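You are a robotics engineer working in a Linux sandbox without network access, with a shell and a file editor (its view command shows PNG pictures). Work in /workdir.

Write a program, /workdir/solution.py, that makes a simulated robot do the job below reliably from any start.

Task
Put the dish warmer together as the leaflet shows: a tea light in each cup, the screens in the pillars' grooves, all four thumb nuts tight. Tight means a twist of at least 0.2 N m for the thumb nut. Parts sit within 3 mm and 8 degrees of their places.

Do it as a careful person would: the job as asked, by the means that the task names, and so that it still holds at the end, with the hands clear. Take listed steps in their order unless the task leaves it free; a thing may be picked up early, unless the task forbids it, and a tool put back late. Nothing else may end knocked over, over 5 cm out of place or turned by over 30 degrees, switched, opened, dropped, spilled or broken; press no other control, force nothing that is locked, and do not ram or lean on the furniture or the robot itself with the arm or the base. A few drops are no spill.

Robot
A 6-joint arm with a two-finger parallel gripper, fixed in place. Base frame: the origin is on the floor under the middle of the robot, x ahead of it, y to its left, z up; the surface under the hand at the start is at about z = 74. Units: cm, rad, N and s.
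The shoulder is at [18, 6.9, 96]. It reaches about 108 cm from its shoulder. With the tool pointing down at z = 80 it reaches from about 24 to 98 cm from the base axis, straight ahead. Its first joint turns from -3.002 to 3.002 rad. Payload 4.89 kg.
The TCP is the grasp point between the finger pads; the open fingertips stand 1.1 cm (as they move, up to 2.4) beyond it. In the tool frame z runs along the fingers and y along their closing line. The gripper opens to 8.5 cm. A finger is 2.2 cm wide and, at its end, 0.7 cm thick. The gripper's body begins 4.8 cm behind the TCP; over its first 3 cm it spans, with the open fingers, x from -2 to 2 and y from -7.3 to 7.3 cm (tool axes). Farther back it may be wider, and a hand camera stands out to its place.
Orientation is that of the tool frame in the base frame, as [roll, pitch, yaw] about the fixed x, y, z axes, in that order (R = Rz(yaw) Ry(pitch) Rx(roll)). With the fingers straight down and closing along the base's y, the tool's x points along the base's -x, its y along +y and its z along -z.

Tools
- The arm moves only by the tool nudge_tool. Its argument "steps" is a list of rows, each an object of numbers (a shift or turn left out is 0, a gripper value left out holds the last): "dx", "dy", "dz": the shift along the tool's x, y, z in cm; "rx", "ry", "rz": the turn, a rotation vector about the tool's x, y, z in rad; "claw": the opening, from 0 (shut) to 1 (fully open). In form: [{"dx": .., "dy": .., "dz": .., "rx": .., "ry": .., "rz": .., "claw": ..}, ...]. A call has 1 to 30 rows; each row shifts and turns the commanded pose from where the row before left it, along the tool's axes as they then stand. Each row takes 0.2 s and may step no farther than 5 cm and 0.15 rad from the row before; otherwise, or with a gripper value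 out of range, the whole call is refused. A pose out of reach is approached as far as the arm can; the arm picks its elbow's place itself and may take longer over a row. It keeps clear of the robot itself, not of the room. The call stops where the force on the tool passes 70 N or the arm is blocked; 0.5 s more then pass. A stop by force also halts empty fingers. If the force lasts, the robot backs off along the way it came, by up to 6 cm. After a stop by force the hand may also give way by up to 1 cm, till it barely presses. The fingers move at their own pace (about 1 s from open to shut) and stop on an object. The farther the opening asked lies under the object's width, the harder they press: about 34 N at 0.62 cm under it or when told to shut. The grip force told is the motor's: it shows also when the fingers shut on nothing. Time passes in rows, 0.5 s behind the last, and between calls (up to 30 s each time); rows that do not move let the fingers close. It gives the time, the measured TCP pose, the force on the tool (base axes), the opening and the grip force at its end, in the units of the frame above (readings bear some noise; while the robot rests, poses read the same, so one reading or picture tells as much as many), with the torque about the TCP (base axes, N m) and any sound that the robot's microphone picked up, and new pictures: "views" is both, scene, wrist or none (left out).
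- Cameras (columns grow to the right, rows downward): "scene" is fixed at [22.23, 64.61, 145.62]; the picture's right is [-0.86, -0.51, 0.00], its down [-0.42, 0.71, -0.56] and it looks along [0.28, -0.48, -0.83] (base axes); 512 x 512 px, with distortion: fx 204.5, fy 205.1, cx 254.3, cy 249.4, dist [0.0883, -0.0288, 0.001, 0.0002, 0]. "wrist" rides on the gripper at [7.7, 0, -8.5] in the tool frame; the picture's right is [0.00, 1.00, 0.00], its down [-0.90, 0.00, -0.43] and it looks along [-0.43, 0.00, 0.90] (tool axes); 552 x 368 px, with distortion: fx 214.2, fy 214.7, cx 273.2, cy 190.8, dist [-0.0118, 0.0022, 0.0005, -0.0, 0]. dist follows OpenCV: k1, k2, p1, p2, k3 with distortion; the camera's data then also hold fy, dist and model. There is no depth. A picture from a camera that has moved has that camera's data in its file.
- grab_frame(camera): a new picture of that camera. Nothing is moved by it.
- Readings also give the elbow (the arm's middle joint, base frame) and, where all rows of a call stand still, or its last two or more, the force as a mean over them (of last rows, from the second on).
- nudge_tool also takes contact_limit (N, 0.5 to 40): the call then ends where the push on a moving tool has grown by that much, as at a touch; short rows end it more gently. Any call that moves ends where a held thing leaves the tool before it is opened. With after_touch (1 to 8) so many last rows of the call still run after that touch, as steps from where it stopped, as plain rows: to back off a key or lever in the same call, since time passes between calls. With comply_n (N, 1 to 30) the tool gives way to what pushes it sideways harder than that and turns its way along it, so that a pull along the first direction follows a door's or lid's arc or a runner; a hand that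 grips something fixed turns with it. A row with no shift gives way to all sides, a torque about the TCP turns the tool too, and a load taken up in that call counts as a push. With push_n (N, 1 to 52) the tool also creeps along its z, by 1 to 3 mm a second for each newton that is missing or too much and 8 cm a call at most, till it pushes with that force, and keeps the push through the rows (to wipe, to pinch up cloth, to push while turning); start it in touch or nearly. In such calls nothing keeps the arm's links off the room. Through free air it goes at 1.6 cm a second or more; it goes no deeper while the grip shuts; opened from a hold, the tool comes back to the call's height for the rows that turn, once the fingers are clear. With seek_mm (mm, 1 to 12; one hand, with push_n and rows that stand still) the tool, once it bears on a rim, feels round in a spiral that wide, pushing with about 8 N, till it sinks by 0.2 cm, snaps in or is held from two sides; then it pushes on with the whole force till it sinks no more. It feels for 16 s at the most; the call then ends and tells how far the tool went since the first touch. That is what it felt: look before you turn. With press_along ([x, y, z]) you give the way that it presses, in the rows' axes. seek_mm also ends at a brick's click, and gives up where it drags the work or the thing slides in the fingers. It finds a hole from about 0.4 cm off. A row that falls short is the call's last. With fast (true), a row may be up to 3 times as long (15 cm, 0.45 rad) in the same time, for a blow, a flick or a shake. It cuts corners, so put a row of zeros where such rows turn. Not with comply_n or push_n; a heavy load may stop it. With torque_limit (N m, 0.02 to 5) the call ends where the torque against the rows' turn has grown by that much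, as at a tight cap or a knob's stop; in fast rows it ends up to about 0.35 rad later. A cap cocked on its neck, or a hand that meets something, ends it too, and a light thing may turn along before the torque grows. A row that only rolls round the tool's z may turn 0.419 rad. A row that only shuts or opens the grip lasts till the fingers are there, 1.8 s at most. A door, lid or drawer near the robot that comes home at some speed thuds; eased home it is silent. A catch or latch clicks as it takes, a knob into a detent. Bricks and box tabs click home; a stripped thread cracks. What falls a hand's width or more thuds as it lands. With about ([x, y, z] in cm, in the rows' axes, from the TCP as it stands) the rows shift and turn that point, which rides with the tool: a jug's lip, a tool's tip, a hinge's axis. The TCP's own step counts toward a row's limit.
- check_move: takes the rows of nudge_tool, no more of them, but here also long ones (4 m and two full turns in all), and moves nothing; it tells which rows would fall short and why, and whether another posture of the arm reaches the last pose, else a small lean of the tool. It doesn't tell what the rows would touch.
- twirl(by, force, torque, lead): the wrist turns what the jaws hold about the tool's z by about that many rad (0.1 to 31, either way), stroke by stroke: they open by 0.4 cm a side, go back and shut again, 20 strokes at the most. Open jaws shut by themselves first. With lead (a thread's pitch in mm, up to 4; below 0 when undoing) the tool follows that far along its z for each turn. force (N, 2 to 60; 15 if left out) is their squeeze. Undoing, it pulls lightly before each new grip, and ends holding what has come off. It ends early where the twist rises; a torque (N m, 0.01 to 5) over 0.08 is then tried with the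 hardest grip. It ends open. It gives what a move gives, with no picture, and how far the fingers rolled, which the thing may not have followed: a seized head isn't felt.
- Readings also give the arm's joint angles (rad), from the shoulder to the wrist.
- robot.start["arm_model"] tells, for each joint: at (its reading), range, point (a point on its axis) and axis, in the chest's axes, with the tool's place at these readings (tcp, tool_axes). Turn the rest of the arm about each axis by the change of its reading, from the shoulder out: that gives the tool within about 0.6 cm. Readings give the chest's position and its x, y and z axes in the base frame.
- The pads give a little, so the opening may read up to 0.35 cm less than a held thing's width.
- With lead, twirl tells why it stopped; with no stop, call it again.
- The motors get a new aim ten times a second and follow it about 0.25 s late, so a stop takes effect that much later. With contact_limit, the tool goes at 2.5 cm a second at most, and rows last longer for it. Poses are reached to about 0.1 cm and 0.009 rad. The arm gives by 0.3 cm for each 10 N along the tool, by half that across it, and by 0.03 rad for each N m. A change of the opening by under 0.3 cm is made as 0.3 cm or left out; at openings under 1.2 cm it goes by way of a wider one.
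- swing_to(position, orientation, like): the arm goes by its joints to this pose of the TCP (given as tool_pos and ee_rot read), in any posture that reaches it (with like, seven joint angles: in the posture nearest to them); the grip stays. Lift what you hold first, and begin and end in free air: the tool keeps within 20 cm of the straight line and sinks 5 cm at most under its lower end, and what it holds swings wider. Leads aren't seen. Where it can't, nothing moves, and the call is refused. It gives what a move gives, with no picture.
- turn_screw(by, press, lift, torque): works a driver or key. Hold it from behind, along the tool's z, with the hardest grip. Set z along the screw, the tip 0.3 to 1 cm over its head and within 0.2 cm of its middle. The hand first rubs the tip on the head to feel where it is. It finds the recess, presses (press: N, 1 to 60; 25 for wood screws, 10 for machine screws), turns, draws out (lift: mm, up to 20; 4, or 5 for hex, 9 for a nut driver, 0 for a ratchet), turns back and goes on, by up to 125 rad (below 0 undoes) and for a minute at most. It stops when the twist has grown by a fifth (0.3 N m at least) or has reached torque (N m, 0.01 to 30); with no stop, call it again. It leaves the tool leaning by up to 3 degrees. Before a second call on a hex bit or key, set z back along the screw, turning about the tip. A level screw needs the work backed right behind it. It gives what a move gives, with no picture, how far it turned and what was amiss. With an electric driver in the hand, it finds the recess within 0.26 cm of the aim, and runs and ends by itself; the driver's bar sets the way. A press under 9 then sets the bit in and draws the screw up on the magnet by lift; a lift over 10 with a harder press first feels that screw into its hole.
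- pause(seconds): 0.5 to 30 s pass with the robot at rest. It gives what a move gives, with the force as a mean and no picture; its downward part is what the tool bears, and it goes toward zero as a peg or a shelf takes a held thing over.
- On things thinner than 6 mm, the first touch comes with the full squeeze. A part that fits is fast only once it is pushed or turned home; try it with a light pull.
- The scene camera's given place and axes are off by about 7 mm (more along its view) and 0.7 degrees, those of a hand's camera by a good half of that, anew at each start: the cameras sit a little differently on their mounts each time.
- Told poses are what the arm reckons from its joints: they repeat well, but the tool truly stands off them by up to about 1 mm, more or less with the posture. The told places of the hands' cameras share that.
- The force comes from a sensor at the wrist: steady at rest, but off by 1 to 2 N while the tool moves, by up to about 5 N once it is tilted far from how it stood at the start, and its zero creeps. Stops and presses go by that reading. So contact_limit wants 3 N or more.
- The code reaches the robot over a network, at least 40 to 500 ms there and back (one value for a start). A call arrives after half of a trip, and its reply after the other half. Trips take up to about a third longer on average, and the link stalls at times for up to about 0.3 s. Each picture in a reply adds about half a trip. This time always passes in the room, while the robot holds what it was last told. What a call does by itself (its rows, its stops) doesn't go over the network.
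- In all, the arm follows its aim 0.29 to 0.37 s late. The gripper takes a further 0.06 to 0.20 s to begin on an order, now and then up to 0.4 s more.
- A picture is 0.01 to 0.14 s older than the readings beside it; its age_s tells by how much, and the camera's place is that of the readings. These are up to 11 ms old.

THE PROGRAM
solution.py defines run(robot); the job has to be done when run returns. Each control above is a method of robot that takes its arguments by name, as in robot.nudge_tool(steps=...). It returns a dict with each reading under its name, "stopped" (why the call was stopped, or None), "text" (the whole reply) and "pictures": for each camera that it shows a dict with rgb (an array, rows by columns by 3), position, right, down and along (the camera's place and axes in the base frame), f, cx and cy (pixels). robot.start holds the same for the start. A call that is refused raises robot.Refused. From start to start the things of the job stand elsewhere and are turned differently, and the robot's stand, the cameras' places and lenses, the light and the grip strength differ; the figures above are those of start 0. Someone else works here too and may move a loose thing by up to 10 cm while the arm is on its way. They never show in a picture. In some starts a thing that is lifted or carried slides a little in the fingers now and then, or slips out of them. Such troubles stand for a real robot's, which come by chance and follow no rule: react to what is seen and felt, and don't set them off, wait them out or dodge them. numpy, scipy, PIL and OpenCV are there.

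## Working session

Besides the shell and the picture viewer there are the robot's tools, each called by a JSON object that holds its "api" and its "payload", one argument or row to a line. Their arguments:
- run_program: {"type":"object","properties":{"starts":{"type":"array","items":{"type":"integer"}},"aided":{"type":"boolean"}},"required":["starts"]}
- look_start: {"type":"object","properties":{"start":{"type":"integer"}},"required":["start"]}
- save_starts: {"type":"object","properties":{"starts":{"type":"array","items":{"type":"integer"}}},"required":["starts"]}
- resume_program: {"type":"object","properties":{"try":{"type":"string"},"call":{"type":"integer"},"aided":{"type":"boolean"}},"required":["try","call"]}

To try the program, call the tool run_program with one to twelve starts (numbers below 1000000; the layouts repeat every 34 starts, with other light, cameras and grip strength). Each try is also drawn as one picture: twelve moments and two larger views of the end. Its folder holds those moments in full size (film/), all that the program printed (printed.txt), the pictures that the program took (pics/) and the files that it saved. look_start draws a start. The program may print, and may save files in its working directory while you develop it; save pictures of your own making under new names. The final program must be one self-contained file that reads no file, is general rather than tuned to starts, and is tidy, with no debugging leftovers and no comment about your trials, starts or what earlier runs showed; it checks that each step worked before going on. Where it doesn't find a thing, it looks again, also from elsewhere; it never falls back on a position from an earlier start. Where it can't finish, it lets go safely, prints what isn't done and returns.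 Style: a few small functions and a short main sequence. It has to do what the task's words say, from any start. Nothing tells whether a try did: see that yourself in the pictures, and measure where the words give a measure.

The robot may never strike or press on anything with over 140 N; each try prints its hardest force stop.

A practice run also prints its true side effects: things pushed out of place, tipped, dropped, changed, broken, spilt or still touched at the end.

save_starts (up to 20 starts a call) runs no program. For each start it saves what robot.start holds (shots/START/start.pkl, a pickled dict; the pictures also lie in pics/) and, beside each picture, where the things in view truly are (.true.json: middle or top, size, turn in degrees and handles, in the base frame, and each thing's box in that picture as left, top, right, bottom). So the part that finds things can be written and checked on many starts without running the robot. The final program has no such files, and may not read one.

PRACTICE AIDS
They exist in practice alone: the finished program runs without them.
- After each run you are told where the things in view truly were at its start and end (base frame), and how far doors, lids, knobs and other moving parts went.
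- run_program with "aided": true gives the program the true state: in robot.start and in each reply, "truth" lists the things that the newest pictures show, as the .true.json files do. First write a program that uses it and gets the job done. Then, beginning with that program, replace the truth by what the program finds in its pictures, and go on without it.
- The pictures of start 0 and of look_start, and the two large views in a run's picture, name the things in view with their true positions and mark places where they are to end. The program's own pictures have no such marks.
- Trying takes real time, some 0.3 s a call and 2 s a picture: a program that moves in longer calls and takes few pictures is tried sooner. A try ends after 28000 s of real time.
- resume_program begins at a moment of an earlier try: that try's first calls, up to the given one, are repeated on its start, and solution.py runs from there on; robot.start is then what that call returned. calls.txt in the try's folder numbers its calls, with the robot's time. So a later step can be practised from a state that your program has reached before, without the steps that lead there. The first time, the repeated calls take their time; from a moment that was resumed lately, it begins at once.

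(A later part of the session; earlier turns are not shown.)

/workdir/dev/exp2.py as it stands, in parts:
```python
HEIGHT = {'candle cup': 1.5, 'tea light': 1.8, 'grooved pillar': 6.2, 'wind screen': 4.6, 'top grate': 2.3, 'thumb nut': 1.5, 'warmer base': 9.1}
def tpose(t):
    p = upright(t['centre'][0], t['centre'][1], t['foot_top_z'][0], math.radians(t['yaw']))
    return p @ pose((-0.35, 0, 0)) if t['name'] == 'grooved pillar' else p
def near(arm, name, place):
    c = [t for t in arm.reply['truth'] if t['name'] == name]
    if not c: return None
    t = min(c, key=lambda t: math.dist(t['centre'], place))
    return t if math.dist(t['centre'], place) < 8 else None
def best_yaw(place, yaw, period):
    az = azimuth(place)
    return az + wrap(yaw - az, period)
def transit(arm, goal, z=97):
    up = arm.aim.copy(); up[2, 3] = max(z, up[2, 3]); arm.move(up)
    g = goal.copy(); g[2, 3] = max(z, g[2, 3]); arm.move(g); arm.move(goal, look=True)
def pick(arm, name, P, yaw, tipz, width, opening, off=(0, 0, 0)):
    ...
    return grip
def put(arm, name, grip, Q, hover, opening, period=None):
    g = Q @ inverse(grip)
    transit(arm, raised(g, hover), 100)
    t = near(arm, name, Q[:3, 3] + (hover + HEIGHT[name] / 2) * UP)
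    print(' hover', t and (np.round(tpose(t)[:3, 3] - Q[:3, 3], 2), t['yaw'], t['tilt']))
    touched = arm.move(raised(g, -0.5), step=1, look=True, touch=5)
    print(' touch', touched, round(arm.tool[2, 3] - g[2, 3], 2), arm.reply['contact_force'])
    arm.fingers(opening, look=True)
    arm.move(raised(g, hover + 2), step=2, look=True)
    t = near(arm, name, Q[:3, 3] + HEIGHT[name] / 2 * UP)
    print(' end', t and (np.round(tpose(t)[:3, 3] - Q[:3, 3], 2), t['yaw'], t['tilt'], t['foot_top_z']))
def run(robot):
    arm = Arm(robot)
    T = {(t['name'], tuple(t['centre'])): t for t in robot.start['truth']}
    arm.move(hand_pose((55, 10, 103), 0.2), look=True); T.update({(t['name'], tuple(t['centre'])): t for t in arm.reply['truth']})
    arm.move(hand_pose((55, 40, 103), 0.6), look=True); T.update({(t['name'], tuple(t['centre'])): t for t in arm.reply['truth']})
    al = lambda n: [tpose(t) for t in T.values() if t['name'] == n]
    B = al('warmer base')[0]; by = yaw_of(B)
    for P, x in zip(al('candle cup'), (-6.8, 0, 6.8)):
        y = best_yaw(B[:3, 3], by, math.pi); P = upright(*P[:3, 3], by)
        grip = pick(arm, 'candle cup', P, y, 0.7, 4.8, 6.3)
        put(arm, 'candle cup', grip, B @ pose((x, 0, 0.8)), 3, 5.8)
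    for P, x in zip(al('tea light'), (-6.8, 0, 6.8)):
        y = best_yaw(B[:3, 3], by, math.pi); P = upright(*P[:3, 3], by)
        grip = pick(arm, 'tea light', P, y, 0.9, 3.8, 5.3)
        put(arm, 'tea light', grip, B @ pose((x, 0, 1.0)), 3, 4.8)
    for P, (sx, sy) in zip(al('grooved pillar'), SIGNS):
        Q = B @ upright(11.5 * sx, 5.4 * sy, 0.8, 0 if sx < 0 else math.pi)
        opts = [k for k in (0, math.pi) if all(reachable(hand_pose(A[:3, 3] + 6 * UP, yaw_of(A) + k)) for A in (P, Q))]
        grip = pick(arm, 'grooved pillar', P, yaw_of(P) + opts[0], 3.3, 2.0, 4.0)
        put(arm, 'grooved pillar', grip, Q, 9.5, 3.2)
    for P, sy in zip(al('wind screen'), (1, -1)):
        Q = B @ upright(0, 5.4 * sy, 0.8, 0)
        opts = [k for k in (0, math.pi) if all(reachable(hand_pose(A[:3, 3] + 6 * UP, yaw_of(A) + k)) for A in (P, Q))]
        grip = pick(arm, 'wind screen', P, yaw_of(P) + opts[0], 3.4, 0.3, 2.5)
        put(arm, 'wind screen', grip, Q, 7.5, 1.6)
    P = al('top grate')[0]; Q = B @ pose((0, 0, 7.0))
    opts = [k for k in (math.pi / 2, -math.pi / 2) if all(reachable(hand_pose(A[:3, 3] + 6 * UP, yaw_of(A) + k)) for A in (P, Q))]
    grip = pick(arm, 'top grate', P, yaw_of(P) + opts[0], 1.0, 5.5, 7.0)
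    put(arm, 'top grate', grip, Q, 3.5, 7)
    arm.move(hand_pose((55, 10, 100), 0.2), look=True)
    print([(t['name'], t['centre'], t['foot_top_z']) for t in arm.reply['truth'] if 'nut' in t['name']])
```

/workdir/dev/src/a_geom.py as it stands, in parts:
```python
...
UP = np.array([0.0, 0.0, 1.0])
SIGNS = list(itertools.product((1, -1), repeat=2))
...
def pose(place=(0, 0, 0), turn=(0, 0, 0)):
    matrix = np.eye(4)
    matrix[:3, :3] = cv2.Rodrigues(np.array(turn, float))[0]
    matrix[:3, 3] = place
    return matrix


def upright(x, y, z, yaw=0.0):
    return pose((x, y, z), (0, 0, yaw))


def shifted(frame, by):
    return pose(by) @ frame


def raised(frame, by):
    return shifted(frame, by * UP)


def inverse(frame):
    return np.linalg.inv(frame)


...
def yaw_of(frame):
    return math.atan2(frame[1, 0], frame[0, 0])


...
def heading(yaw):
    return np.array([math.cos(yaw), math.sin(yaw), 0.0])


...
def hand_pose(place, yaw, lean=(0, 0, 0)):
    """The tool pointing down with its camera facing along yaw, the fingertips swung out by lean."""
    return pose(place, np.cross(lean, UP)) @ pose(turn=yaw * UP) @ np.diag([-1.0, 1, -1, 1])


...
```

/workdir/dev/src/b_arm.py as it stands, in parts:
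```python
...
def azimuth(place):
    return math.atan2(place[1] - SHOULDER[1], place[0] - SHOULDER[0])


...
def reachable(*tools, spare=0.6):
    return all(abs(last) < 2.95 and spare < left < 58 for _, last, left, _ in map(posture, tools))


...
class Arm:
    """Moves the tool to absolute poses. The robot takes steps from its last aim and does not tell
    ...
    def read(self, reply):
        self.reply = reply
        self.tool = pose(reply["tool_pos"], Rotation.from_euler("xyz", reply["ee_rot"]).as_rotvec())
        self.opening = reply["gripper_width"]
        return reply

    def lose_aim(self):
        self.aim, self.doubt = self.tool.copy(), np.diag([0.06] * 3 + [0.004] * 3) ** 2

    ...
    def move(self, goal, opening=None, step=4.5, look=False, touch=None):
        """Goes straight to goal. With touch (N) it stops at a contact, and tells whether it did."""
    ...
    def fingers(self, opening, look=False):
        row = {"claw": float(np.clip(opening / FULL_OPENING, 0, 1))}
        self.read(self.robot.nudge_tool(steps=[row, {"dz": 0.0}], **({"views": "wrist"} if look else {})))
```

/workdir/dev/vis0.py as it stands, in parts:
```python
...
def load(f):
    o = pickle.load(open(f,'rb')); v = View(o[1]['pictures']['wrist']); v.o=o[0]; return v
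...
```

View /workdir/runs/008_start0/film.png

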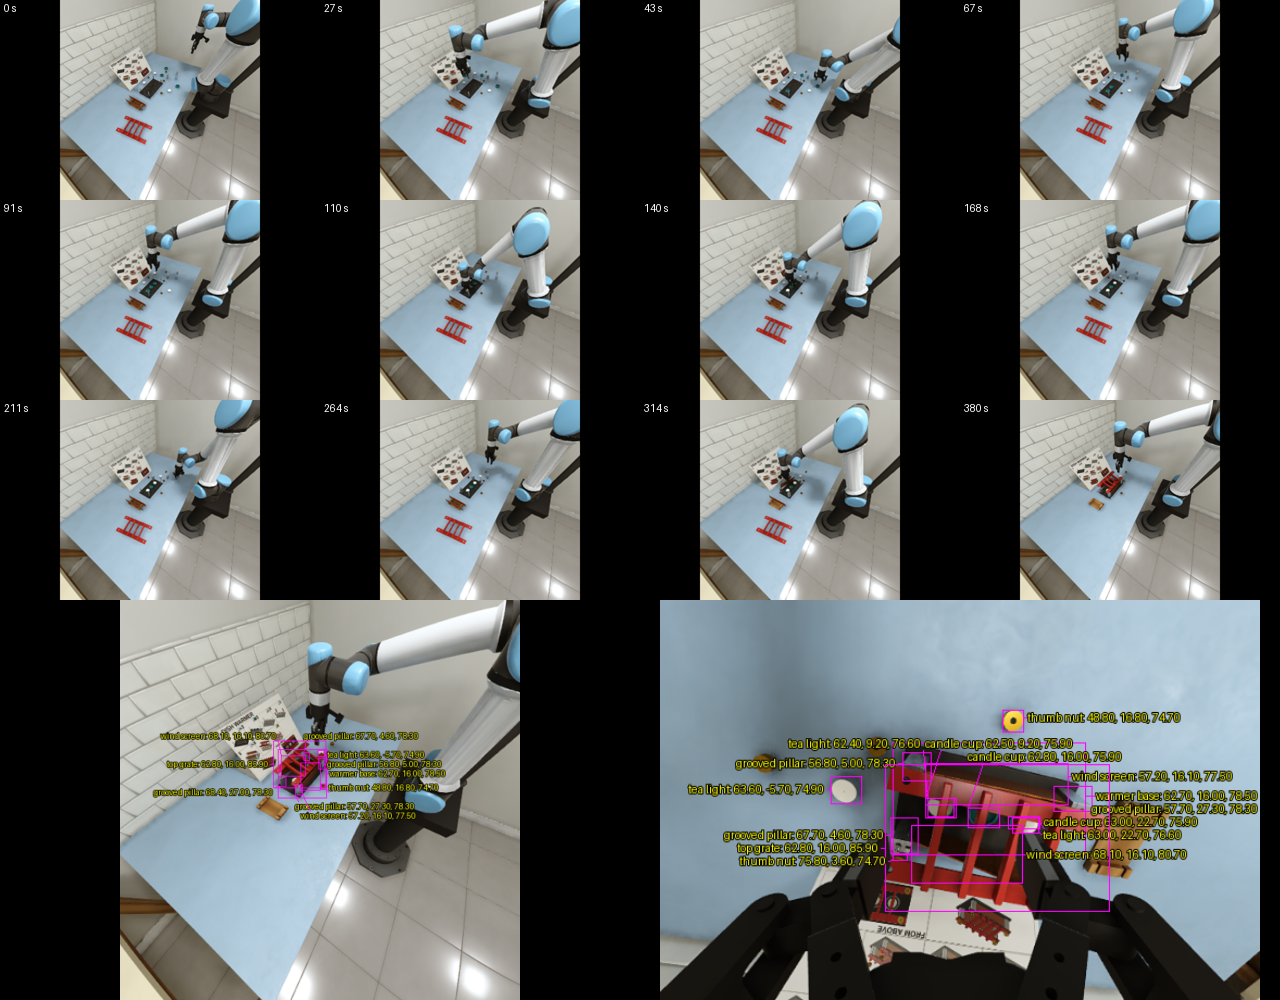

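```bash
cd /workdir; cat > dev/logm.py <<'EOF'
import sys,pickle,cv2,numpy as np
# logm.py run cols scale n...   (call numbers; a-b = all pictures in a range)
run,cols,sc=sys.argv[1],int(sys.argv[2]),float(sys.argv[3])
import glob
d=glob.glob(f'/workdir/runs/{run}*')[0]
L=pickle.load(open(d+'/log.pkl','rb')); ims=[]; crop=None
for a in sys.argv[4:]:
    if ',' in a: crop=list(map(int,a.split(','))); continue
    lo,hi=(list(map(int,a.split('-')))*2)[:2] if '-' not in a else map(int,a.split('-'))
    for e in L:
        if lo<=e['n']<=hi and 'png' in e:
            im=cv2.imdecode(e['png'],1)[:,:,::-1].copy()
            if crop: im=im[crop[1]:crop[3],crop[0]:crop[2]]
            im=cv2.resize(im,None,fx=sc,fy=sc,interpolation=cv2.INTER_CUBIC if sc>1 else cv2.INTER_AREA)
            cv2.putText(im,str(e['n']),(5,18),0,0.6,(0,0,255),2); ims.append(im)
h=max(i.shape[0] for i in ims); w=max(i.shape[1] for i in ims)
ims=[cv2.copyMakeBorder(i,0,h-i.shape[0],0,w-i.shape[1],0) for i in ims]
while len(ims)%cols: ims.append(np.zeros_like(ims[0]))
cv2.imwrite('/workdir/dev/out/a.jpg',np.vstack([np.hstack(ims[r:r+cols]) for r in range(0,len(ims),cols)]),[1,92])
EOF
python - <<'EOF'
import pickle
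L=pickle.load(open('runs/008_start0/log.pkl','rb'))
for e in L:
    if 'png' in e: print(e['n'],e['tool_pos'],e['gripper_width'],'T' if e['stopped'] else '',end=' | ')
EOF
```

```text
0 [37.65, -28.2, 102.77] 8.51  | 1 [54.97, 10.04, 103.01] 8.51  | 2 [55.0, 40.0, 102.93] 8.51  | 6 [65.0, -24.09, 83.86] 6.33  | 7 [65.03, -24.16, 76.85] 6.33  | 8 [65.03, -24.16, 76.88] 4.79  | 9 [65.03, -24.07, 84.9] 4.79  | 12 [62.99, 22.79, 80.6] 4.79  | 13 [62.97, 22.75, 78.04] 4.79 T | 14 [62.97, 22.75, 78.04] 5.8  | 15 [62.95, 22.77, 82.7] 5.8  | 19 [37.74, -1.53, 83.86] 6.27  | 20 [37.75, -1.51, 76.76] 6.27  | 21 [37.74, -1.5, 76.78] 4.73  | 22 [37.73, -1.48, 84.83] 4.73  | 25 [62.77, 16.01, 80.61] 4.73  | 26 [62.77, 16.01, 78.29] 4.73 T | 27 [62.78, 16.02, 78.31] 5.85  | 28 [62.73, 16.0, 82.62] 5.85  | 32 [63.14, -8.71, 83.92] 6.33  | 33 [63.12, -8.65, 76.84] 6.33  | 34 [63.12, -8.65, 76.86] 4.76  | 35 [63.13, -8.66, 84.79] 4.76  | 38 [62.58, 9.28, 80.61] 4.76  | 39 [62.54, 9.24, 78.05] 4.76 T | 40 [62.54, 9.24, 78.05] 5.85  | 41 [62.49, 9.24, 82.68] 5.88  | 45 [42.74, 9.59, 84.18] 5.35  | 46 [42.77, 9.55, 77.16] 5.35  | 47 [42.77, 9.55, 77.18] 3.72  | 48 [42.73, 9.56, 85.25] 3.72  | 51 [62.93, 22.73, 81.18] 3.72  | 52 [62.94, 22.75, 78.99] 3.72 T | 53 [62.94, 22.75, 78.99] 4.84  | 54 [62.92, 22.73, 83.21] 4.84  | 58 [72.9, -7.01, 84.12] 5.32  | 59 [72.92, -7.04, 77.19] 5.32  | 60 [72.92, -7.04, 77.2] 3.44  | 61 [72.91, -6.99, 85.25] 3.44  | 64 [62.68, 15.95, 81.28] 3.44  | 65 [62.69, 15.94, 79.04] 3.44 T | 66 [62.69, 15.94, 79.04] 4.84  | 67 [62.67, 15.93, 83.16] 4.84  | 71 [74.68, 14.19, 84.16] 5.32  | 72 [74.7, 14.22, 77.16] 5.32  | 73 [74.7, 14.22, 77.18] 3.72  | 74 [74.7, 14.19, 85.19] 3.72  | 77 [62.38, 9.23, 81.17] 3.72  | 78 [62.42, 9.23, 79.01] 3.72 T | 79 [62.42, 9.23, 79.01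] 4.84  | 80 [62.41, 9.24, 83.16] 4.84  | 84 [75.16, 27.97, 86.71] 4.03  | 85 [75.16, 27.95, 79.7] 4.03  | 86 [75.16, 27.95, 79.71] 1.99  | 87 [75.2, 27.99, 87.75] 1.99  | 90 [67.77, 4.27, 90.01] 1.99  | 91 [67.78, 4.28, 80.91] 1.99 T | 92 [67.79, 4.28, 80.91] 3.16  | 93 [67.76, 4.27, 91.98] 3.16  | 97 [43.98, -11.75, 86.78] 4.03  | 98 [43.97, -11.75, 79.76] 4.03  | 99 [43.98, -11.75, 79.77] 1.99  | 100 [43.96, -11.71, 87.7] 1.99  | 103 [56.86, 4.76, 90.09] 1.99  | 104 [56.89, 4.77, 89.15] 1.99 T | 105 [56.88, 4.77, 89.16] 3.16  | 106 [56.91, 4.77, 92.05] 3.16  | 110 [46.66, -19.84, 86.77] 4.03  | 111 [46.73, -19.91, 79.72] 4.03  | 112 [46.74, -19.9, 79.73] 1.99  | 113 [46.73, -19.88, 87.73] 1.99  | 116 [68.51, 27.27, 90.06] 1.99  | 117 [68.55, 27.25, 88.79] 1.99 T | 118 [68.55, 27.25, 88.79] 3.16  | 119 [68.53, 27.24, 92.05] 3.16  | 123 [54.04, -8.24, 86.67] 4.03  | 124 [54.02, -8.17, 79.69] 4.03  | 125 [54.01, -8.17, 79.69] 1.99  | 126 [54.0, -8.19, 87.73] 1.99  | 129 [57.73, 27.63, 89.93] 1.99  | 130 [57.7, 27.64, 80.87] 1.99 T | 131 [57.7, 27.64, 80.87] 3.16  | 132 [57.68, 27.6, 91.98] 3.16  | 136 [63.96, 44.04, 87.46] 2.44  | 137 [63.97, 44.02, 80.47] 2.44  | 138 [63.97, 44.02, 80.48] 0.28  | 139 [63.94, 44.02, 88.48] 0.28  | 142 [68.11, 15.86, 88.16] 0.28  | 143 [68.14, 15.82, 84.12] 0.28 T | 144 [68.14, 15.82, 84.12] 1.6  | 145 [68.15, 15.85, 90.19] 1.6  | 149 [63.94, 39.01, 87.42] 2.49  | 150 [63.96, 39.0, 80.44] 2.49  | 151 [63.96, 39.0, 80.44] 0.28  | 152 [63.98, 39.02, 88.44] 0.28  | 155 [57.28, 16.19, 88.12] 0.28  | 156 [57.32, 16.18, 81.05] 0.28 T | 157 [57.31, 16.18, 81.05] 1.6  | 158 [57.31, 16.19, 90.15] 1.6  | 162 [49.89, 60.39, 84.05] 7.08  | 163 [49.89, 60.39, 77.05] 7.08  | 164 [49.91, 60.39, 77.07] 5.52  | 165 [49.87, 60.37, 85.01] 5.52  | 168 [62.66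, 15.99, 87.73] 5.57  | 169 [62.7, 15.99, 87.71] 5.57 T | 170 [62.66, 15.96, 87.76] 7.0  | 171 [62.63, 15.96, 89.57] 7.0  | 172 [54.95, 10.01, 99.99] 7.0  | 
```

```bash
cd /workdir; python dev/logm.py 008 3 1 6 8 12 13 15 47 51 52 54 84 86 87; cp dev/out/a.jpg dev/out/b.jpg; python dev/logm.py 008 3 1 90 91 93 103 104 106 116 117 119 136 138 139
```

```text
(no output)
```

View /workdir/dev/out/b.jpg

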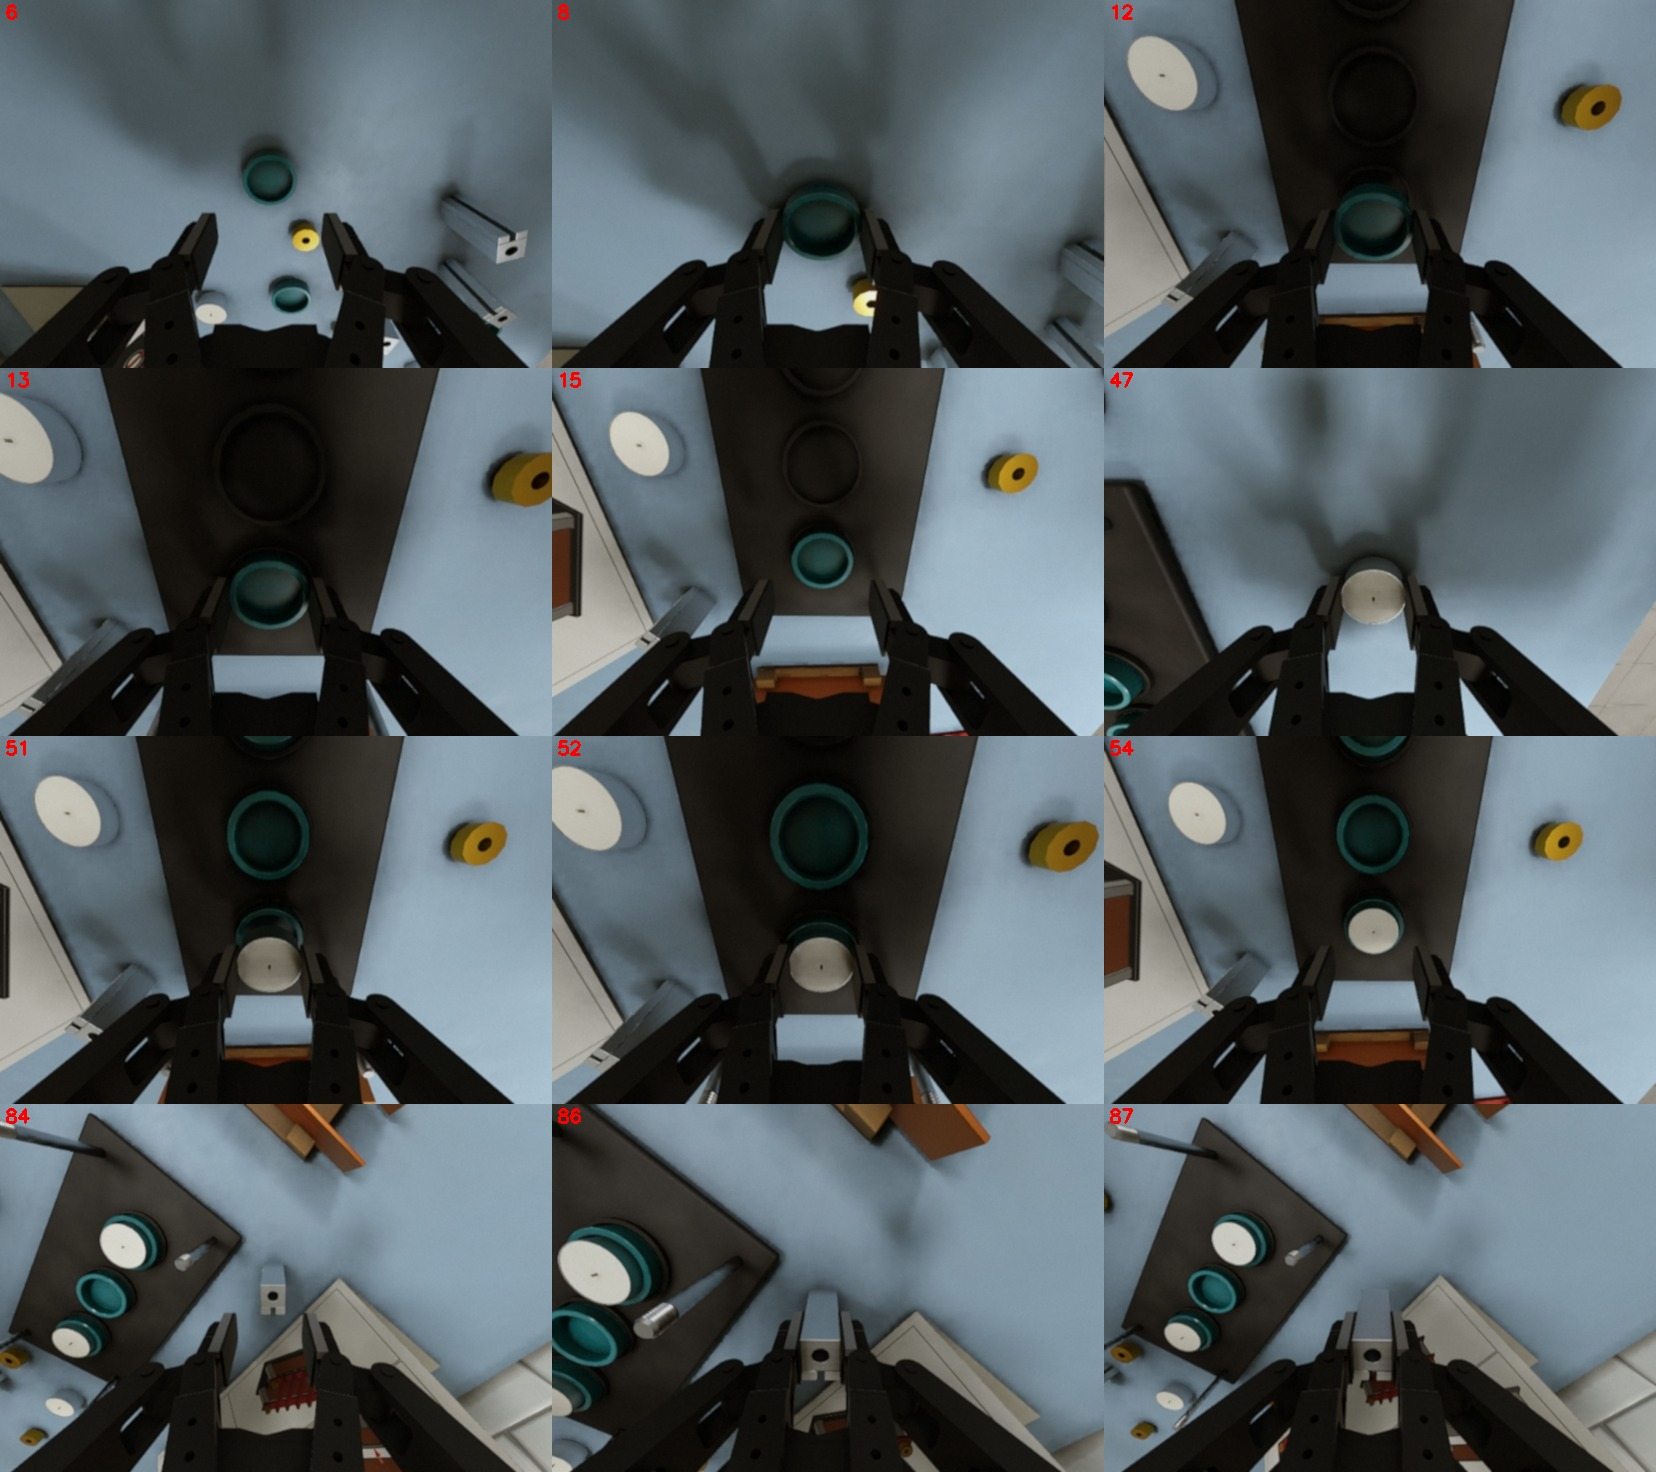

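View /workdir/dev/out/a.jpg

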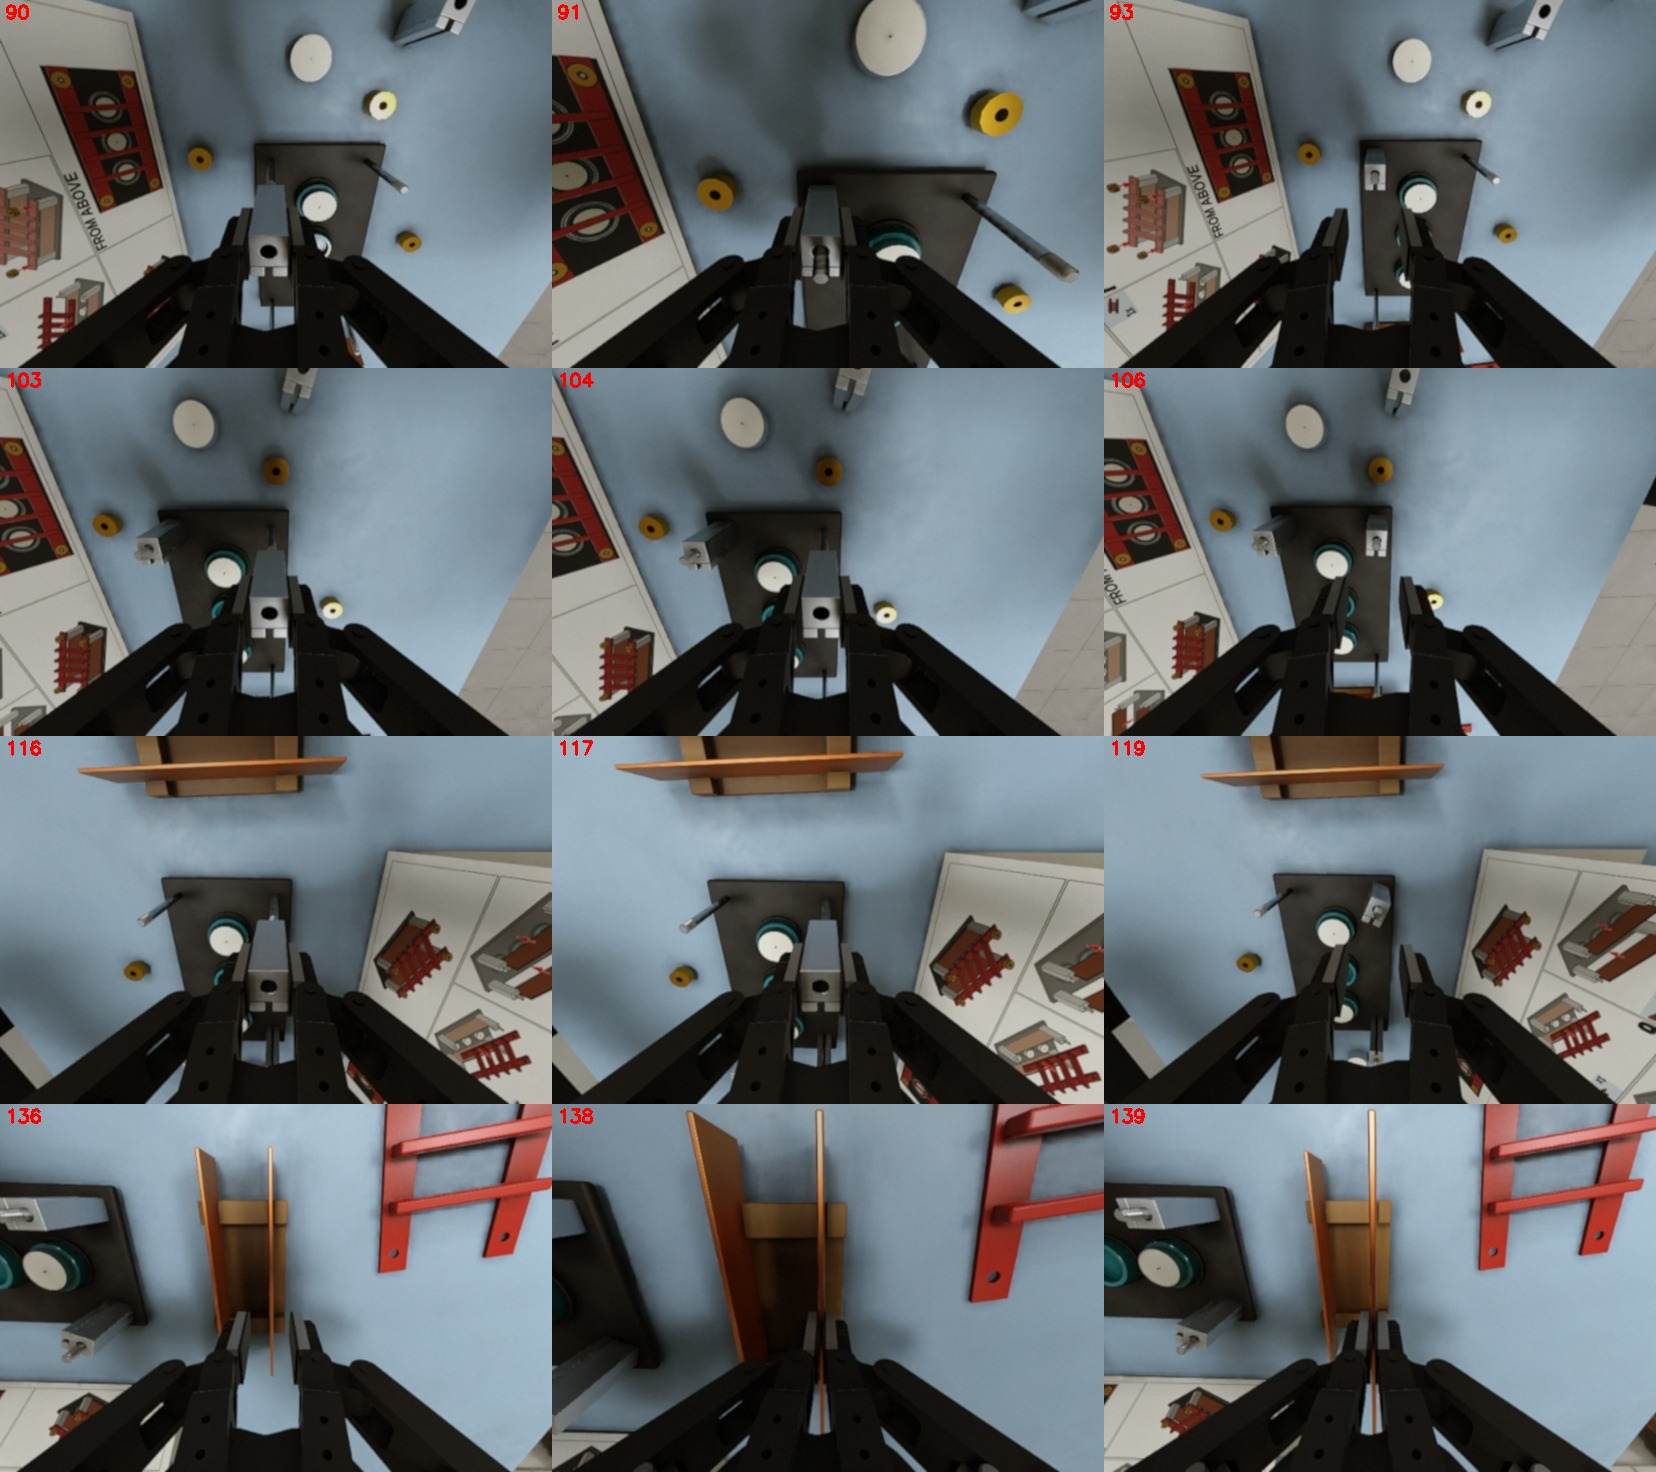

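```bash
cd /workdir; python - <<'EOF'
s=open('dev/exp2.py').read()
s=s[:s.index('def run(robot)')]
s=s.replace("""    arm.fingers(opening, look=True)
    arm.move(raised(g, hover + 2)""","""    if arm.tool[2, 3] - g[2, 3] > 0.35:
        o = arm.read(arm.robot.nudge_tool(steps=[{'dz': 0.0}] * 3, push_n=12, seek_mm=4, views='wrist')); arm.lose_aim()
        print(' seek', o['stopped'], np.round(arm.tool[:3, 3] - g[:3, 3], 2), o['contact_force'], o['clock'], o['text'][:400].split('clock')[0])
        g2 = arm.aim.copy(); g2[2, 3] = g[2, 3] - 0.5
        if arm.tool[2, 3] - g[2, 3] > 0.35: print(' again', arm.move(g2, step=1, look=True, touch=8), np.round(arm.tool[:3, 3] - g[:3, 3], 2))
    arm.fingers(opening, look=True)
    arm.move(raised(g, hover + 2)""")
s+='''
def run(robot):
    arm = Arm(robot)
    B = upright(62.72, 16.0, 74, math.radians(-92)); by = yaw_of(B)
    def get(name, x, y, z):
        transit(arm, hand_pose((x, y, 88), azimuth((x, y))))
        return tpose(near(arm, name, (x, y, z)))
    for xy, (sx, sy) in zip(((75.4, 27.7), (44.2, -11.9), (46.8, -20.2), (54.1, -7.9)), SIGNS):
        P = get('grooved pillar', *xy, 77)
        Q = B @ upright(11.5 * sx, 5.4 * sy, 1.2, 0 if sx < 0 else math.pi)
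        opts = [k for k in (0, math.pi) if all(reachable(hand_pose(A[:3, 3] + 6 * UP, yaw_of(A) + k)) for A in (P, Q))]
        grip = pick(arm, 'grooved pillar', P, yaw_of(P) + opts[0], 3.3, 2.0, 4.0)
        put(arm, 'grooved pillar', grip, Q, 9.0, 3.2)
    for y, sy in zip((44, 39), (1, -1)):
        P = upright(64, y, 74.6, 0)
        Q = B @ upright(0, 5.4 * sy, 1.2, 0)
        opts = [k for k in (0, math.pi) if all(reachable(hand_pose(A[:3, 3] + 6 * UP, yaw_of(A) + k)) for A in (P, Q))]
        grip = pick(arm, 'wind screen', P, yaw_of(P) + opts[-1], 3.4, 0.3, 2.5)
        put(arm, 'wind screen', grip, Q, 7.0, 1.6)
    P = get('top grate', 49.9, 60.4, 75); Q = B @ pose((0, 0, 7.4))
    opts = [k for k in (math.pi / 2, -math.pi / 2) if all(reachable(hand_pose(A[:3, 3] + 6 * UP, yaw_of(A) + k)) for A in (P, Q))]
    grip = pick(arm, 'top grate', P, yaw_of(P) + opts[0], 1.0, 5.5, 7.0)
    put(arm, 'top grate', grip, Q, 3.0, 7)
    for xy, (sx, sy) in zip(((48.8, 16.8), (75.8, 3.6)), SIGNS):
        P = get('thumb nut', *xy, 75); P = upright(*P[:3, 3], by)
        grip = pick(arm, 'thumb nut', P, best_yaw(B[:3, 3], by + math.pi / 2, math.pi), 0.4, 2.6, 4.2)
        g = B @ pose((11.5 * sx, 5.4 * sy, 7.8)) @ inverse(grip)
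        transit(arm, raised(g, 2.5), 100)
        print('touch', arm.move(g, step=1, look=True, touch=4), np.round(arm.tool[:3, 3] - g[:3, 3], 2))
        for k in range(4):
            o = arm.read(robot.twirl(by=12, lead=1.0, torque=0.3)); arm.lose_aim()
            print(o['text'].split('clock')[0], o['stopped'], o['clock'], np.round(arm.tool[:3, 3] - g[:3, 3], 2), o['gripper_width'], o['contact_force'], o['ft_torque'])
            arm.move(arm.aim, look=True)
            print(near(arm, 'thumb nut', g[:3, 3] - 2 * UP))
            if o['stopped']: break
        arm.move(raised(arm.aim, 6), look=True)
'''
open('dev/exp3.py','w').write(s)
EOF
cat dev/src/a_geom.py dev/src/b_arm.py dev/exp3.py dev/hooks.py > solution.py; sed -n 78,83p runs/008_start0/calls.txt | cut -c1-150
```

```text
78 160.6 s nudge_tool
79 162.2 s nudge_tool
80 164.2 s nudge_tool
81 166.0 s nudge_tool
82 167.6 s nudge_tool
83 172.3 s nudge_tool
```

{"api": "resume_program", "payload": {
  "try": "008_start0",
  "call": 80,
  "aided": true
}}

```text
start 0: the program crashed; ended at 596 s after 147 calls; force stops 1, the hardest at 96 N; side effects: dw grate is still touched; dw nut1 is still touched; picture: runs/009_start0/film.png
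truly, at the start (base frame, cm): warmer base middle [62.7, 16.0, 78.5], turned -92.0 degrees; candle cup middle [65.0, -24.1, 74.7], turned 19.0 degrees; tea light middle [42.8, 9.6, 74.9], turned -47.0 degrees; candle cup middle [37.7, -1.5, 74.7], turned -35.0 degrees; tea light middle [72.9, -7.0, 74.9], turned 76.0 degrees; candle cup middle [63.1, -8.7, 74.7], turned -75.0 degrees; tea light middle [74.7, 14.2, 74.9], turned -11.0 degrees; grooved pillar middle [75.4, 27.7, 77.1], turned -52.0 degrees; grooved pillar middle [44.2, -11.9, 77.1], turned -35.0 degrees; grooved pillar middle [46.8, -20.2, 77.1], turned -70.0 degrees; grooved pillar middle [54.1, -7.9, 77.1], turned 73.0 degrees; wind screen middle [64.0, 44.0, 76.9], turned 0.0 degrees; wind screen middle [64.0, 39.0, 76.9], turned 0.0 degrees; top grate middle [49.9, 60.4, 75.1], turned 9.0 degrees; thumb nut middle [48.8, 16.8, 74.7], turned 85.0 degrees; thumb nut middle [75.8, 3.6, 74.7], turned 165.0 degrees
truly, at the end (base frame, cm): warmer base middle [62.6, 15.9, 78.5], turned -93.0 degrees; candle cup middle [62.9, 22.7, 75.9], turned 19.0 degrees; tea light middle [62.9, 22.6, 76.6], turned -48.0 degrees; candle cup middle [62.7, 15.9, 75.9], turned -36.0 degrees; tea light middle [63.6, -5.7, 74.9], turned 76.0 degrees; grooved pillar middle [67.4, 4.4, 78.3], turned 95.0 degrees; grooved pillar middle [56.6, 5.0, 78.3], turned 80.0 degrees; grooved pillar middle [68.5, 26.9, 78.3], turned -109.0 degrees; grooved pillar middle [57.6, 27.4, 78.3], turned -94.0 degrees; wind screen middle [74.1, 16.9, 74.1], turned -91.0 degrees; wind screen middle [57.1, 16.1, 80.5], turned -93.0 degrees; top grate middle [63.3, 15.8, 85.4], turned -94.0 degrees; thumb nut middle [73.8, 3.1, 74.7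], turned -85.0 degrees; thumb nut middle [57.1, 4.7, 87.0], turned 163.0 degrees; thumb nut middle [61.7, -17.6, 74.7], turned -141.0 degrees; thumb nut middle [56.0, -1.3, 74.7], turned -133.0 degrees
.9]
 seek None [ 0.15 -0.14 -0.02] [-0.7, 0.4, 2.9] 303.3 
 end (array([ 0.09, -0.15,  0.  ]), -92.0, 0, [75.2, 81.4])
grooved pillar grip 1.99 34.1
 hover (array([ 0.09, -0.03,  9.  ]), -92.0, 1)
 touch True 4.29 [-1.2, 0.0, -1.4]
 seek stopped in row 3: it sank and bears again, or is held from two sides; the commanded pose is now the measured one [-0.2  -0.01 -0.04] [0.3, 0.1, 0.5] 352.7 
 end (array([-0.21, -0.03,  0.  ]), -92.0, 0, [75.2, 81.4])
wind screen grip 0.28 29.6
 hover (array([-0.02, -0.01,  7.  ]), -92.0, 0)
 touch True 2.93 [0.2, -0.9, 0.5]
 seek None [0.33 0.22 2.87] [-7.1, 2.2, 5.6] 404.2 
 again True [0.21 0.18 2.83]
 end (array([0.08, 0.59, 0.  ]), -90.0, 18, [75.2, 86.0])
wind screen grip 0.28 29.8
 hover (array([-0.12, -0.09,  6.9 ]), -92.0, 0)
 touch True 3.01 [-0.2, 0.0, 1.1]
 seek None [-0.03 -0.08  2.83] [-2.9, 11.2, 7.2] 451.9 
 again True [ 0.01 -0.11  2.83]
 end (array([-0.12, -0.59,  0.  ]), -91.0, 18, [75.2, 86.0])
top grate grip 5.52 33.6
 hover (array([0.18, 0.  , 4.4 ]), -92.0, 1)
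 touch True 3.69 [-0.2, -0.4, -5.0]
 seek stopped in row 3: it sank and bears again, or is held from two sides; the commanded pose is now the measured one [0.38 0.06 2.02] [0.5, -0.3, -2.5] 496.1 
 again True [0.38 0.06 2.02]
 end (array([ 0.58, -0.2 ,  0.6 ]), -94.0, 18, [82.0, 88.9])
thumb nut grip 2.69 33.8
touch True [0.05 0.01 1.25]
 the grip shut on nothing 571.1 [ 0.02 -0.35  1.9 ] 0.0 [-0.3, -0.1, -0.3] [0.0, -0.04, 0.02]
None
thumb nut grip 2.6 33.9
cpu 1.8
Traceback (most recent call last):
  File "solution.py", line 314, in run
    _run(SPY)
    ~~~~^^^^^
  File "solution.py", line 276, in run
    transit(arm, raised(g, 2.5), 100)
    ~~~~~~~^^^^^^^^^^^^^^^^^^^^^^^^^^
  File "solution.py", line 223, in transit
    g = goal.copy(); g[2, 3] = max(z, g[2, 3]); arm.move(g); arm.move(goal, look=True)
                                                             ~~~~~~~~^^^^^^^^^^^^^^^^^
  File "solution.py", line 186, in move
    return self.stopped(goal, touch)
           ~~~~~~~~~~~~^^^^^^^^^^^^^
  File "solution.py", line 197, in stopped
    raise Trouble(why)
<run_path>.Trouble: stopped in row 5: the force on the tool passed its limit at 96 N (the readings are from after the stop); the commanded pose is now the measured one
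```

```bash
cd /workdir; head -22 runs/009_start0/printed.txt; python - <<'EOF'
import pickle
L=pickle.load(open('runs/009_start0/log.pkl','rb'))
for e in L[:75]:
    if 'png' in e and e['tool_pos'][2]<91 and abs(e['tool_pos'][0]-62.7)<7 and abs(e['tool_pos'][1]-16)<13: print(e['n'],e['tool_pos'],e['ee_rot'],e['gripper_width'],'T' if e['stopped'] else '',e['contact_force'],e['ft_torque'],[(t['centre'],t['yaw'],t['tilt']) for t in e['truth'] if 'base' in t['name'] or 'pillar' in t['name'] and abs(t['centre'][0]-e['tool_pos'][0])+abs(t['centre'][1]-e['tool_pos'][1])<2])
EOF
```

```text
grooved pillar grip 1.99 33.8
 hover (array([-0.13, -0.07,  9.  ]), 88.0, 1)
 touch True 7.9 [0.2, 0.1, 0.6]
 seek None [ 0.07 -0.04  0.  ] [-0.5, 0.3, 3.1] 204.2 
 end (array([-0.03, -0.07,  0.  ]), 88.0, 0, [75.2, 81.4])
grooved pillar grip 1.99 34.1
 hover (array([-0.13,  0.05,  8.5 ]), 88.0, 3)
 touch True 0.36 [-0.9, 0.1, 1.4]
 seek None [-0.4  -0.08  0.26] [8.2, 3.1, 3.3] 258.1 
 end (array([-0.43, -0.05,  0.  ]), 88.0, 0, [75.2, 81.4])
grooved pillar grip 1.99 33.7
 hover (array([-0.11, -0.05,  8.9 ]), -92.0, 0)
 touch True 7.87 [0.0, 0.5, 0.9]
 seek None [ 0.15 -0.14 -0.02] [-0.7, 0.4, 2.9] 303.3 
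 end (array([ 0.09, -0.15,  0.  ]), -92.0, 0, [75.2, 81.4])
grooved pillar grip 1.99 34.1
 hover (array([ 0.09, -0.03,  9.  ]), -92.0, 1)
 touch True 4.29 [-1.2, 0.0, -1.4]
 seek stopped in row 3: it sank and bears again, or is held from two sides; the commanded pose is now the measured one [-0.2  -0.01 -0.04] [0.3, 0.1, 0.5] 352.7 
 end (array([-0.21, -0.03,  0.  ]), -92.0, 0, [75.2, 81.4])
wind screen grip 0.28 29.6
 hover (array([-0.02, -0.01,  7.  ]), -92.0, 0)
0 [62.42, 9.23, 83.15] [-3.136, 0.002, -1.602] 4.84  [-0.3, 0.3, -0.5] [-0.06, -0.03, 0.02] [([62.7, 16.0, 78.5], -92.0, 0)]
13 [67.7, 4.37, 89.93] [3.138, -0.003, -1.609] 1.99  [0.2, 0.0, -0.6] [-0.02, 0.05, 0.04] [([62.7, 16.0, 78.5], -92.0, 0), ([67.6, 4.6, 87.3], 88.0, 1)]
14 [67.69, 4.37, 88.84] [3.138, -0.003, -1.609] 1.99 T [0.2, 0.1, 0.6] [-0.02, 0.04, 0.05] [([62.7, 16.0, 78.5], -92.0, 0), ([67.6, 4.7, 86.2], 88.0, 1)]
15 [67.75, 4.34, 80.94] [-3.14, -0.003, -1.607] 1.99  [-0.5, 0.3, 3.1] [-0.04, -0.02, 0.02] [([62.7, 16.0, 78.5], -92.0, 0), ([67.7, 4.6, 78.3], 88.0, 0)]
16 [67.75, 4.37, 80.84] [-3.134, -0.012, -1.608] 3.16  [0.1, 0.1, 0.3] [-0.03, 0.03, 0.05] [([62.7, 16.0, 78.5], -92.0, 0), ([67.7, 4.6, 78.3], 88.0, 0)]
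30 [56.87, 4.69, 89.82] [-3.14, -0.003, -1.607] 1.99  [0.2, 0.1, -0.4] [-0.04, 0.03, 0.02] [([62.7, 16.0, 78.5], -92.0, 0), ([56.8, 5.1, 86.8], 88.0, 3)]
31 [56.83, 4.58, 81.27] [-3.14, -0.003, -1.607] 1.99 T [-0.9, 0.1, 1.4] [0.01, 0.01, 0.05] [([62.7, 16.0, 78.5], -92.0, 0), ([56.8, 5.0, 78.3], 88.0, 1)]
32 [56.48, 4.57, 81.17] [-3.137, -0.007, -1.607] 1.99  [8.2, 3.1, 3.3] [-0.05, 0.04, 0.01] [([62.6, 15.9, 78.5], -93.0, 0), ([56.5, 5.0, 78.3], 88.0, 0)]
33 [56.49, 4.56, 81.16] [-3.14, -0.01, -1.608] 3.25  [0.1, 0.2, -0.3] [-0.03, 0.02, 0.01] [([62.6, 15.9, 78.5], -93.0, 0), ([56.5, 5.0, 78.3], 88.0, 0)]
47 [68.48, 27.28, 89.77] [-3.136, -0.004, 1.536] 1.99  [-0.1, -0.2, -0.5] [0.03, 0.01, 0.03] [([62.6, 15.9, 78.5], -93.0, 0), ([68.4, 26.9, 87.2], -92.0, 0)]
48 [68.51, 27.28, 88.73] [-3.136, -0.004, 1.536] 1.99 T [0.0, 0.5, 0.9] [-0.03, -0.03, 0.02] [([62.6, 15.9, 78.5], -93.0, 0), ([68.4, 26.9, 86.2], -92.0, 0)]
49 [68.63, 27.15, 80.84] [3.142, 0.002, 1.538] 1.99  [-0.7, 0.4, 2.9] [0.02, 0.0, 0.04] [([62.6, 15.9, 78.5], -93.0, 0), ([68.6, 26.8, 78.3], -92.0, 0)]
50 [68.61, 27.16, 80.72] [3.142, 0.002, 1.538] 3.16  [-0.3, -0.1, -0.1] [-0.01, -0.04, 0.02] [([62.6, 15.9, 78.5], -93.0, 0), ([68.6, 26.8, 78.3], -92.0, 0)]
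64 [57.81, 27.66, 89.82] [3.14, -0.002, 1.536] 1.99  [0.1, -0.1, -0.5] [0.02, 0.04, 0.01] [([62.6, 15.9, 78.5], -93.0, 0), ([57.8, 27.3, 87.3], -92.0, 1)]
65 [57.71, 27.71, 85.14] [3.14, -0.002, 1.536] 1.99 T [-1.2, 0.0, -1.4] [0.01, 0.03, 0.0] [([62.6, 15.9, 78.5], -93.0, 0), ([57.7, 27.3, 82.6], -92.0, 1)]
66 [57.56, 27.64, 80.81] [3.131, -0.003, 1.536] 1.99 T [0.3, 0.1, 0.5] [0.0, -0.05, 0.0] [([62.6, 15.9, 78.5], -93.0, 0), ([57.5, 27.3, 78.3], -92.0, 0)]
67 [57.56, 27.64, 80.81] [3.131, -0.005, 1.536] 3.16  [-0.1, -0.1, 0.1] [0.0, -0.02, 0.01] [([62.6, 15.9, 78.5], -93.0, 0), ([57.5, 27.3, 78.3], -92.0, 0)]
```

```bash
cd /workdir; python - <<'EOF'
s=open('dev/exp2.py').read()
s=s[:s.index('def put(')]
s+='''
def put(arm, name, grip, Q, hover, opening, entry):
    g = Q @ inverse(grip)
    transit(arm, raised(g, hover), 100)
    t = near(arm, name, Q[:3, 3] + (hover + HEIGHT[name] / 2) * UP)
    print(' hover', t and (np.round(tpose(t)[:3, 3] - Q[:3, 3], 2), t['yaw'], t['tilt']), arm.reply['ft_torque'])
    for k in range(7):
        off = heading(k * 2.1 + 1.05 * (k > 3)) * 0.13 * (k > 0)
        arm.move(shifted(raised(g, entry + 0.4), off))
        touched = arm.move(shifted(raised(g, entry - 0.7), off), step=1, touch=4)
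        print('  try', k, touched, np.round(arm.tool[:3, 3] - g[:3, 3], 2), arm.reply['contact_force'], arm.reply['ft_torque'])
        if not touched: break
    for k in range(4):
        touched = arm.move(shifted(raised(g, -0.6), off), step=1, look=True, touch=8)
        print('  touch', touched, np.round(arm.tool[:3, 3] - g[:3, 3], 2), arm.reply['contact_force'], arm.reply['ft_torque'])
        if arm.tool[2, 3] - g[2, 3] < 0.6: break
    arm.fingers(opening, look=True)
    arm.move(raised(arm.aim, 5), step=2, look=True)
    t = near(arm, name, Q[:3, 3] + HEIGHT[name] / 2 * UP)
    print(' end', t and (np.round(tpose(t)[:3, 3] - Q[:3, 3], 2), t['yaw'], t['tilt'], t['foot_top_z']))
def run(robot):
    arm = Arm(robot)
    B = upright(62.72, 16.0, 74, math.radians(-92)); by = yaw_of(B)
    def get(name, x, y, z):
        transit(arm, hand_pose((x, y, 88), azimuth((x, y))))
        return tpose(near(arm, name, (x, y, z)))
    for xy, (sx, sy) in zip(((75.4, 27.7), (44.2, -11.9), (46.8, -20.2), (54.1, -7.9)), SIGNS):
        P = get('grooved pillar', *xy, 77)
        Q = B @ upright(11.5 * sx, 5.4 * sy, 1.2, 0 if sx < 0 else math.pi)
        opts = [k for k in (0, math.pi) if all(reachable(hand_pose(A[:3, 3] + 6 * UP, yaw_of(A) + k)) for A in (P, Q))]
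        grip = pick(arm, 'grooved pillar', P, yaw_of(P) + opts[0], 3.3, 2.0, 4.0)
        put(arm, 'grooved pillar', grip, Q, 9.0, 3.2, 7.9)
        for y in (by, by + 1.57, by + 3.14):
            g = hand_pose(Q[:3, 3] + 12 * UP - 4 * heading(y), y)
            if reachable(g): arm.move(raised(arm.aim, 3)); arm.move(raised(g, 1), look=True)
    P = get('top grate', 49.9, 60.4, 75); Q = B @ pose((0, 0, 7.4))
    opts = [k for k in (math.pi / 2, -math.pi / 2) if all(reachable(hand_pose(A[:3, 3] + 6 * UP, yaw_of(A) + k)) for A in (P, Q))]
    grip = pick(arm, 'top grate', P, yaw_of(P) + opts[0], 1.0, 5.5, 7.0)
    put(arm, 'top grate', grip, Q, 3.0, 7, 1.7)
    for xy, (sx, sy) in zip(((48.8, 16.8), (75.8, 3.6)), SIGNS):
        P = get('thumb nut', *xy, 75); P = upright(*P[:3, 3], by)
        grip = pick(arm, 'thumb nut', P, best_yaw(B[:3, 3], by + math.pi / 2, math.pi), 0.4, 2.6, 4.2)
        g = B @ pose((11.5 * sx, 5.4 * sy, 7.8)) @ inverse(grip)
        transit(arm, raised(g, 2.5), 100)
        print('touch', arm.move(g, step=1, look=True, touch=4), np.round(arm.tool[:3, 3] - g[:3, 3], 2))
        for k in range(5):
            o = arm.read(robot.twirl(by=12, lead=1.0, torque=0.3)); arm.lose_aim()
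            print(o['text'].split('clock')[0], o['stopped'], o['clock'], np.round(arm.tool[:3, 3] - g[:3, 3], 2), o['gripper_width'], o['contact_force'], o['ft_torque'])
            arm.move(arm.aim, look=True)
            t = near(arm, 'thumb nut', g[:3, 3] - 2 * UP); print(t and {k: v for k, v in t.items() if k != 'box'})
            if o['stopped']: break
        arm.move(raised(arm.aim, 6), look=True)
'''
open('dev/exp3.py','w').write(s)
EOF
cat dev/src/a_geom.py dev/src/b_arm.py dev/exp3.py dev/hooks.py > solution.py
```

```text
(no output)
```

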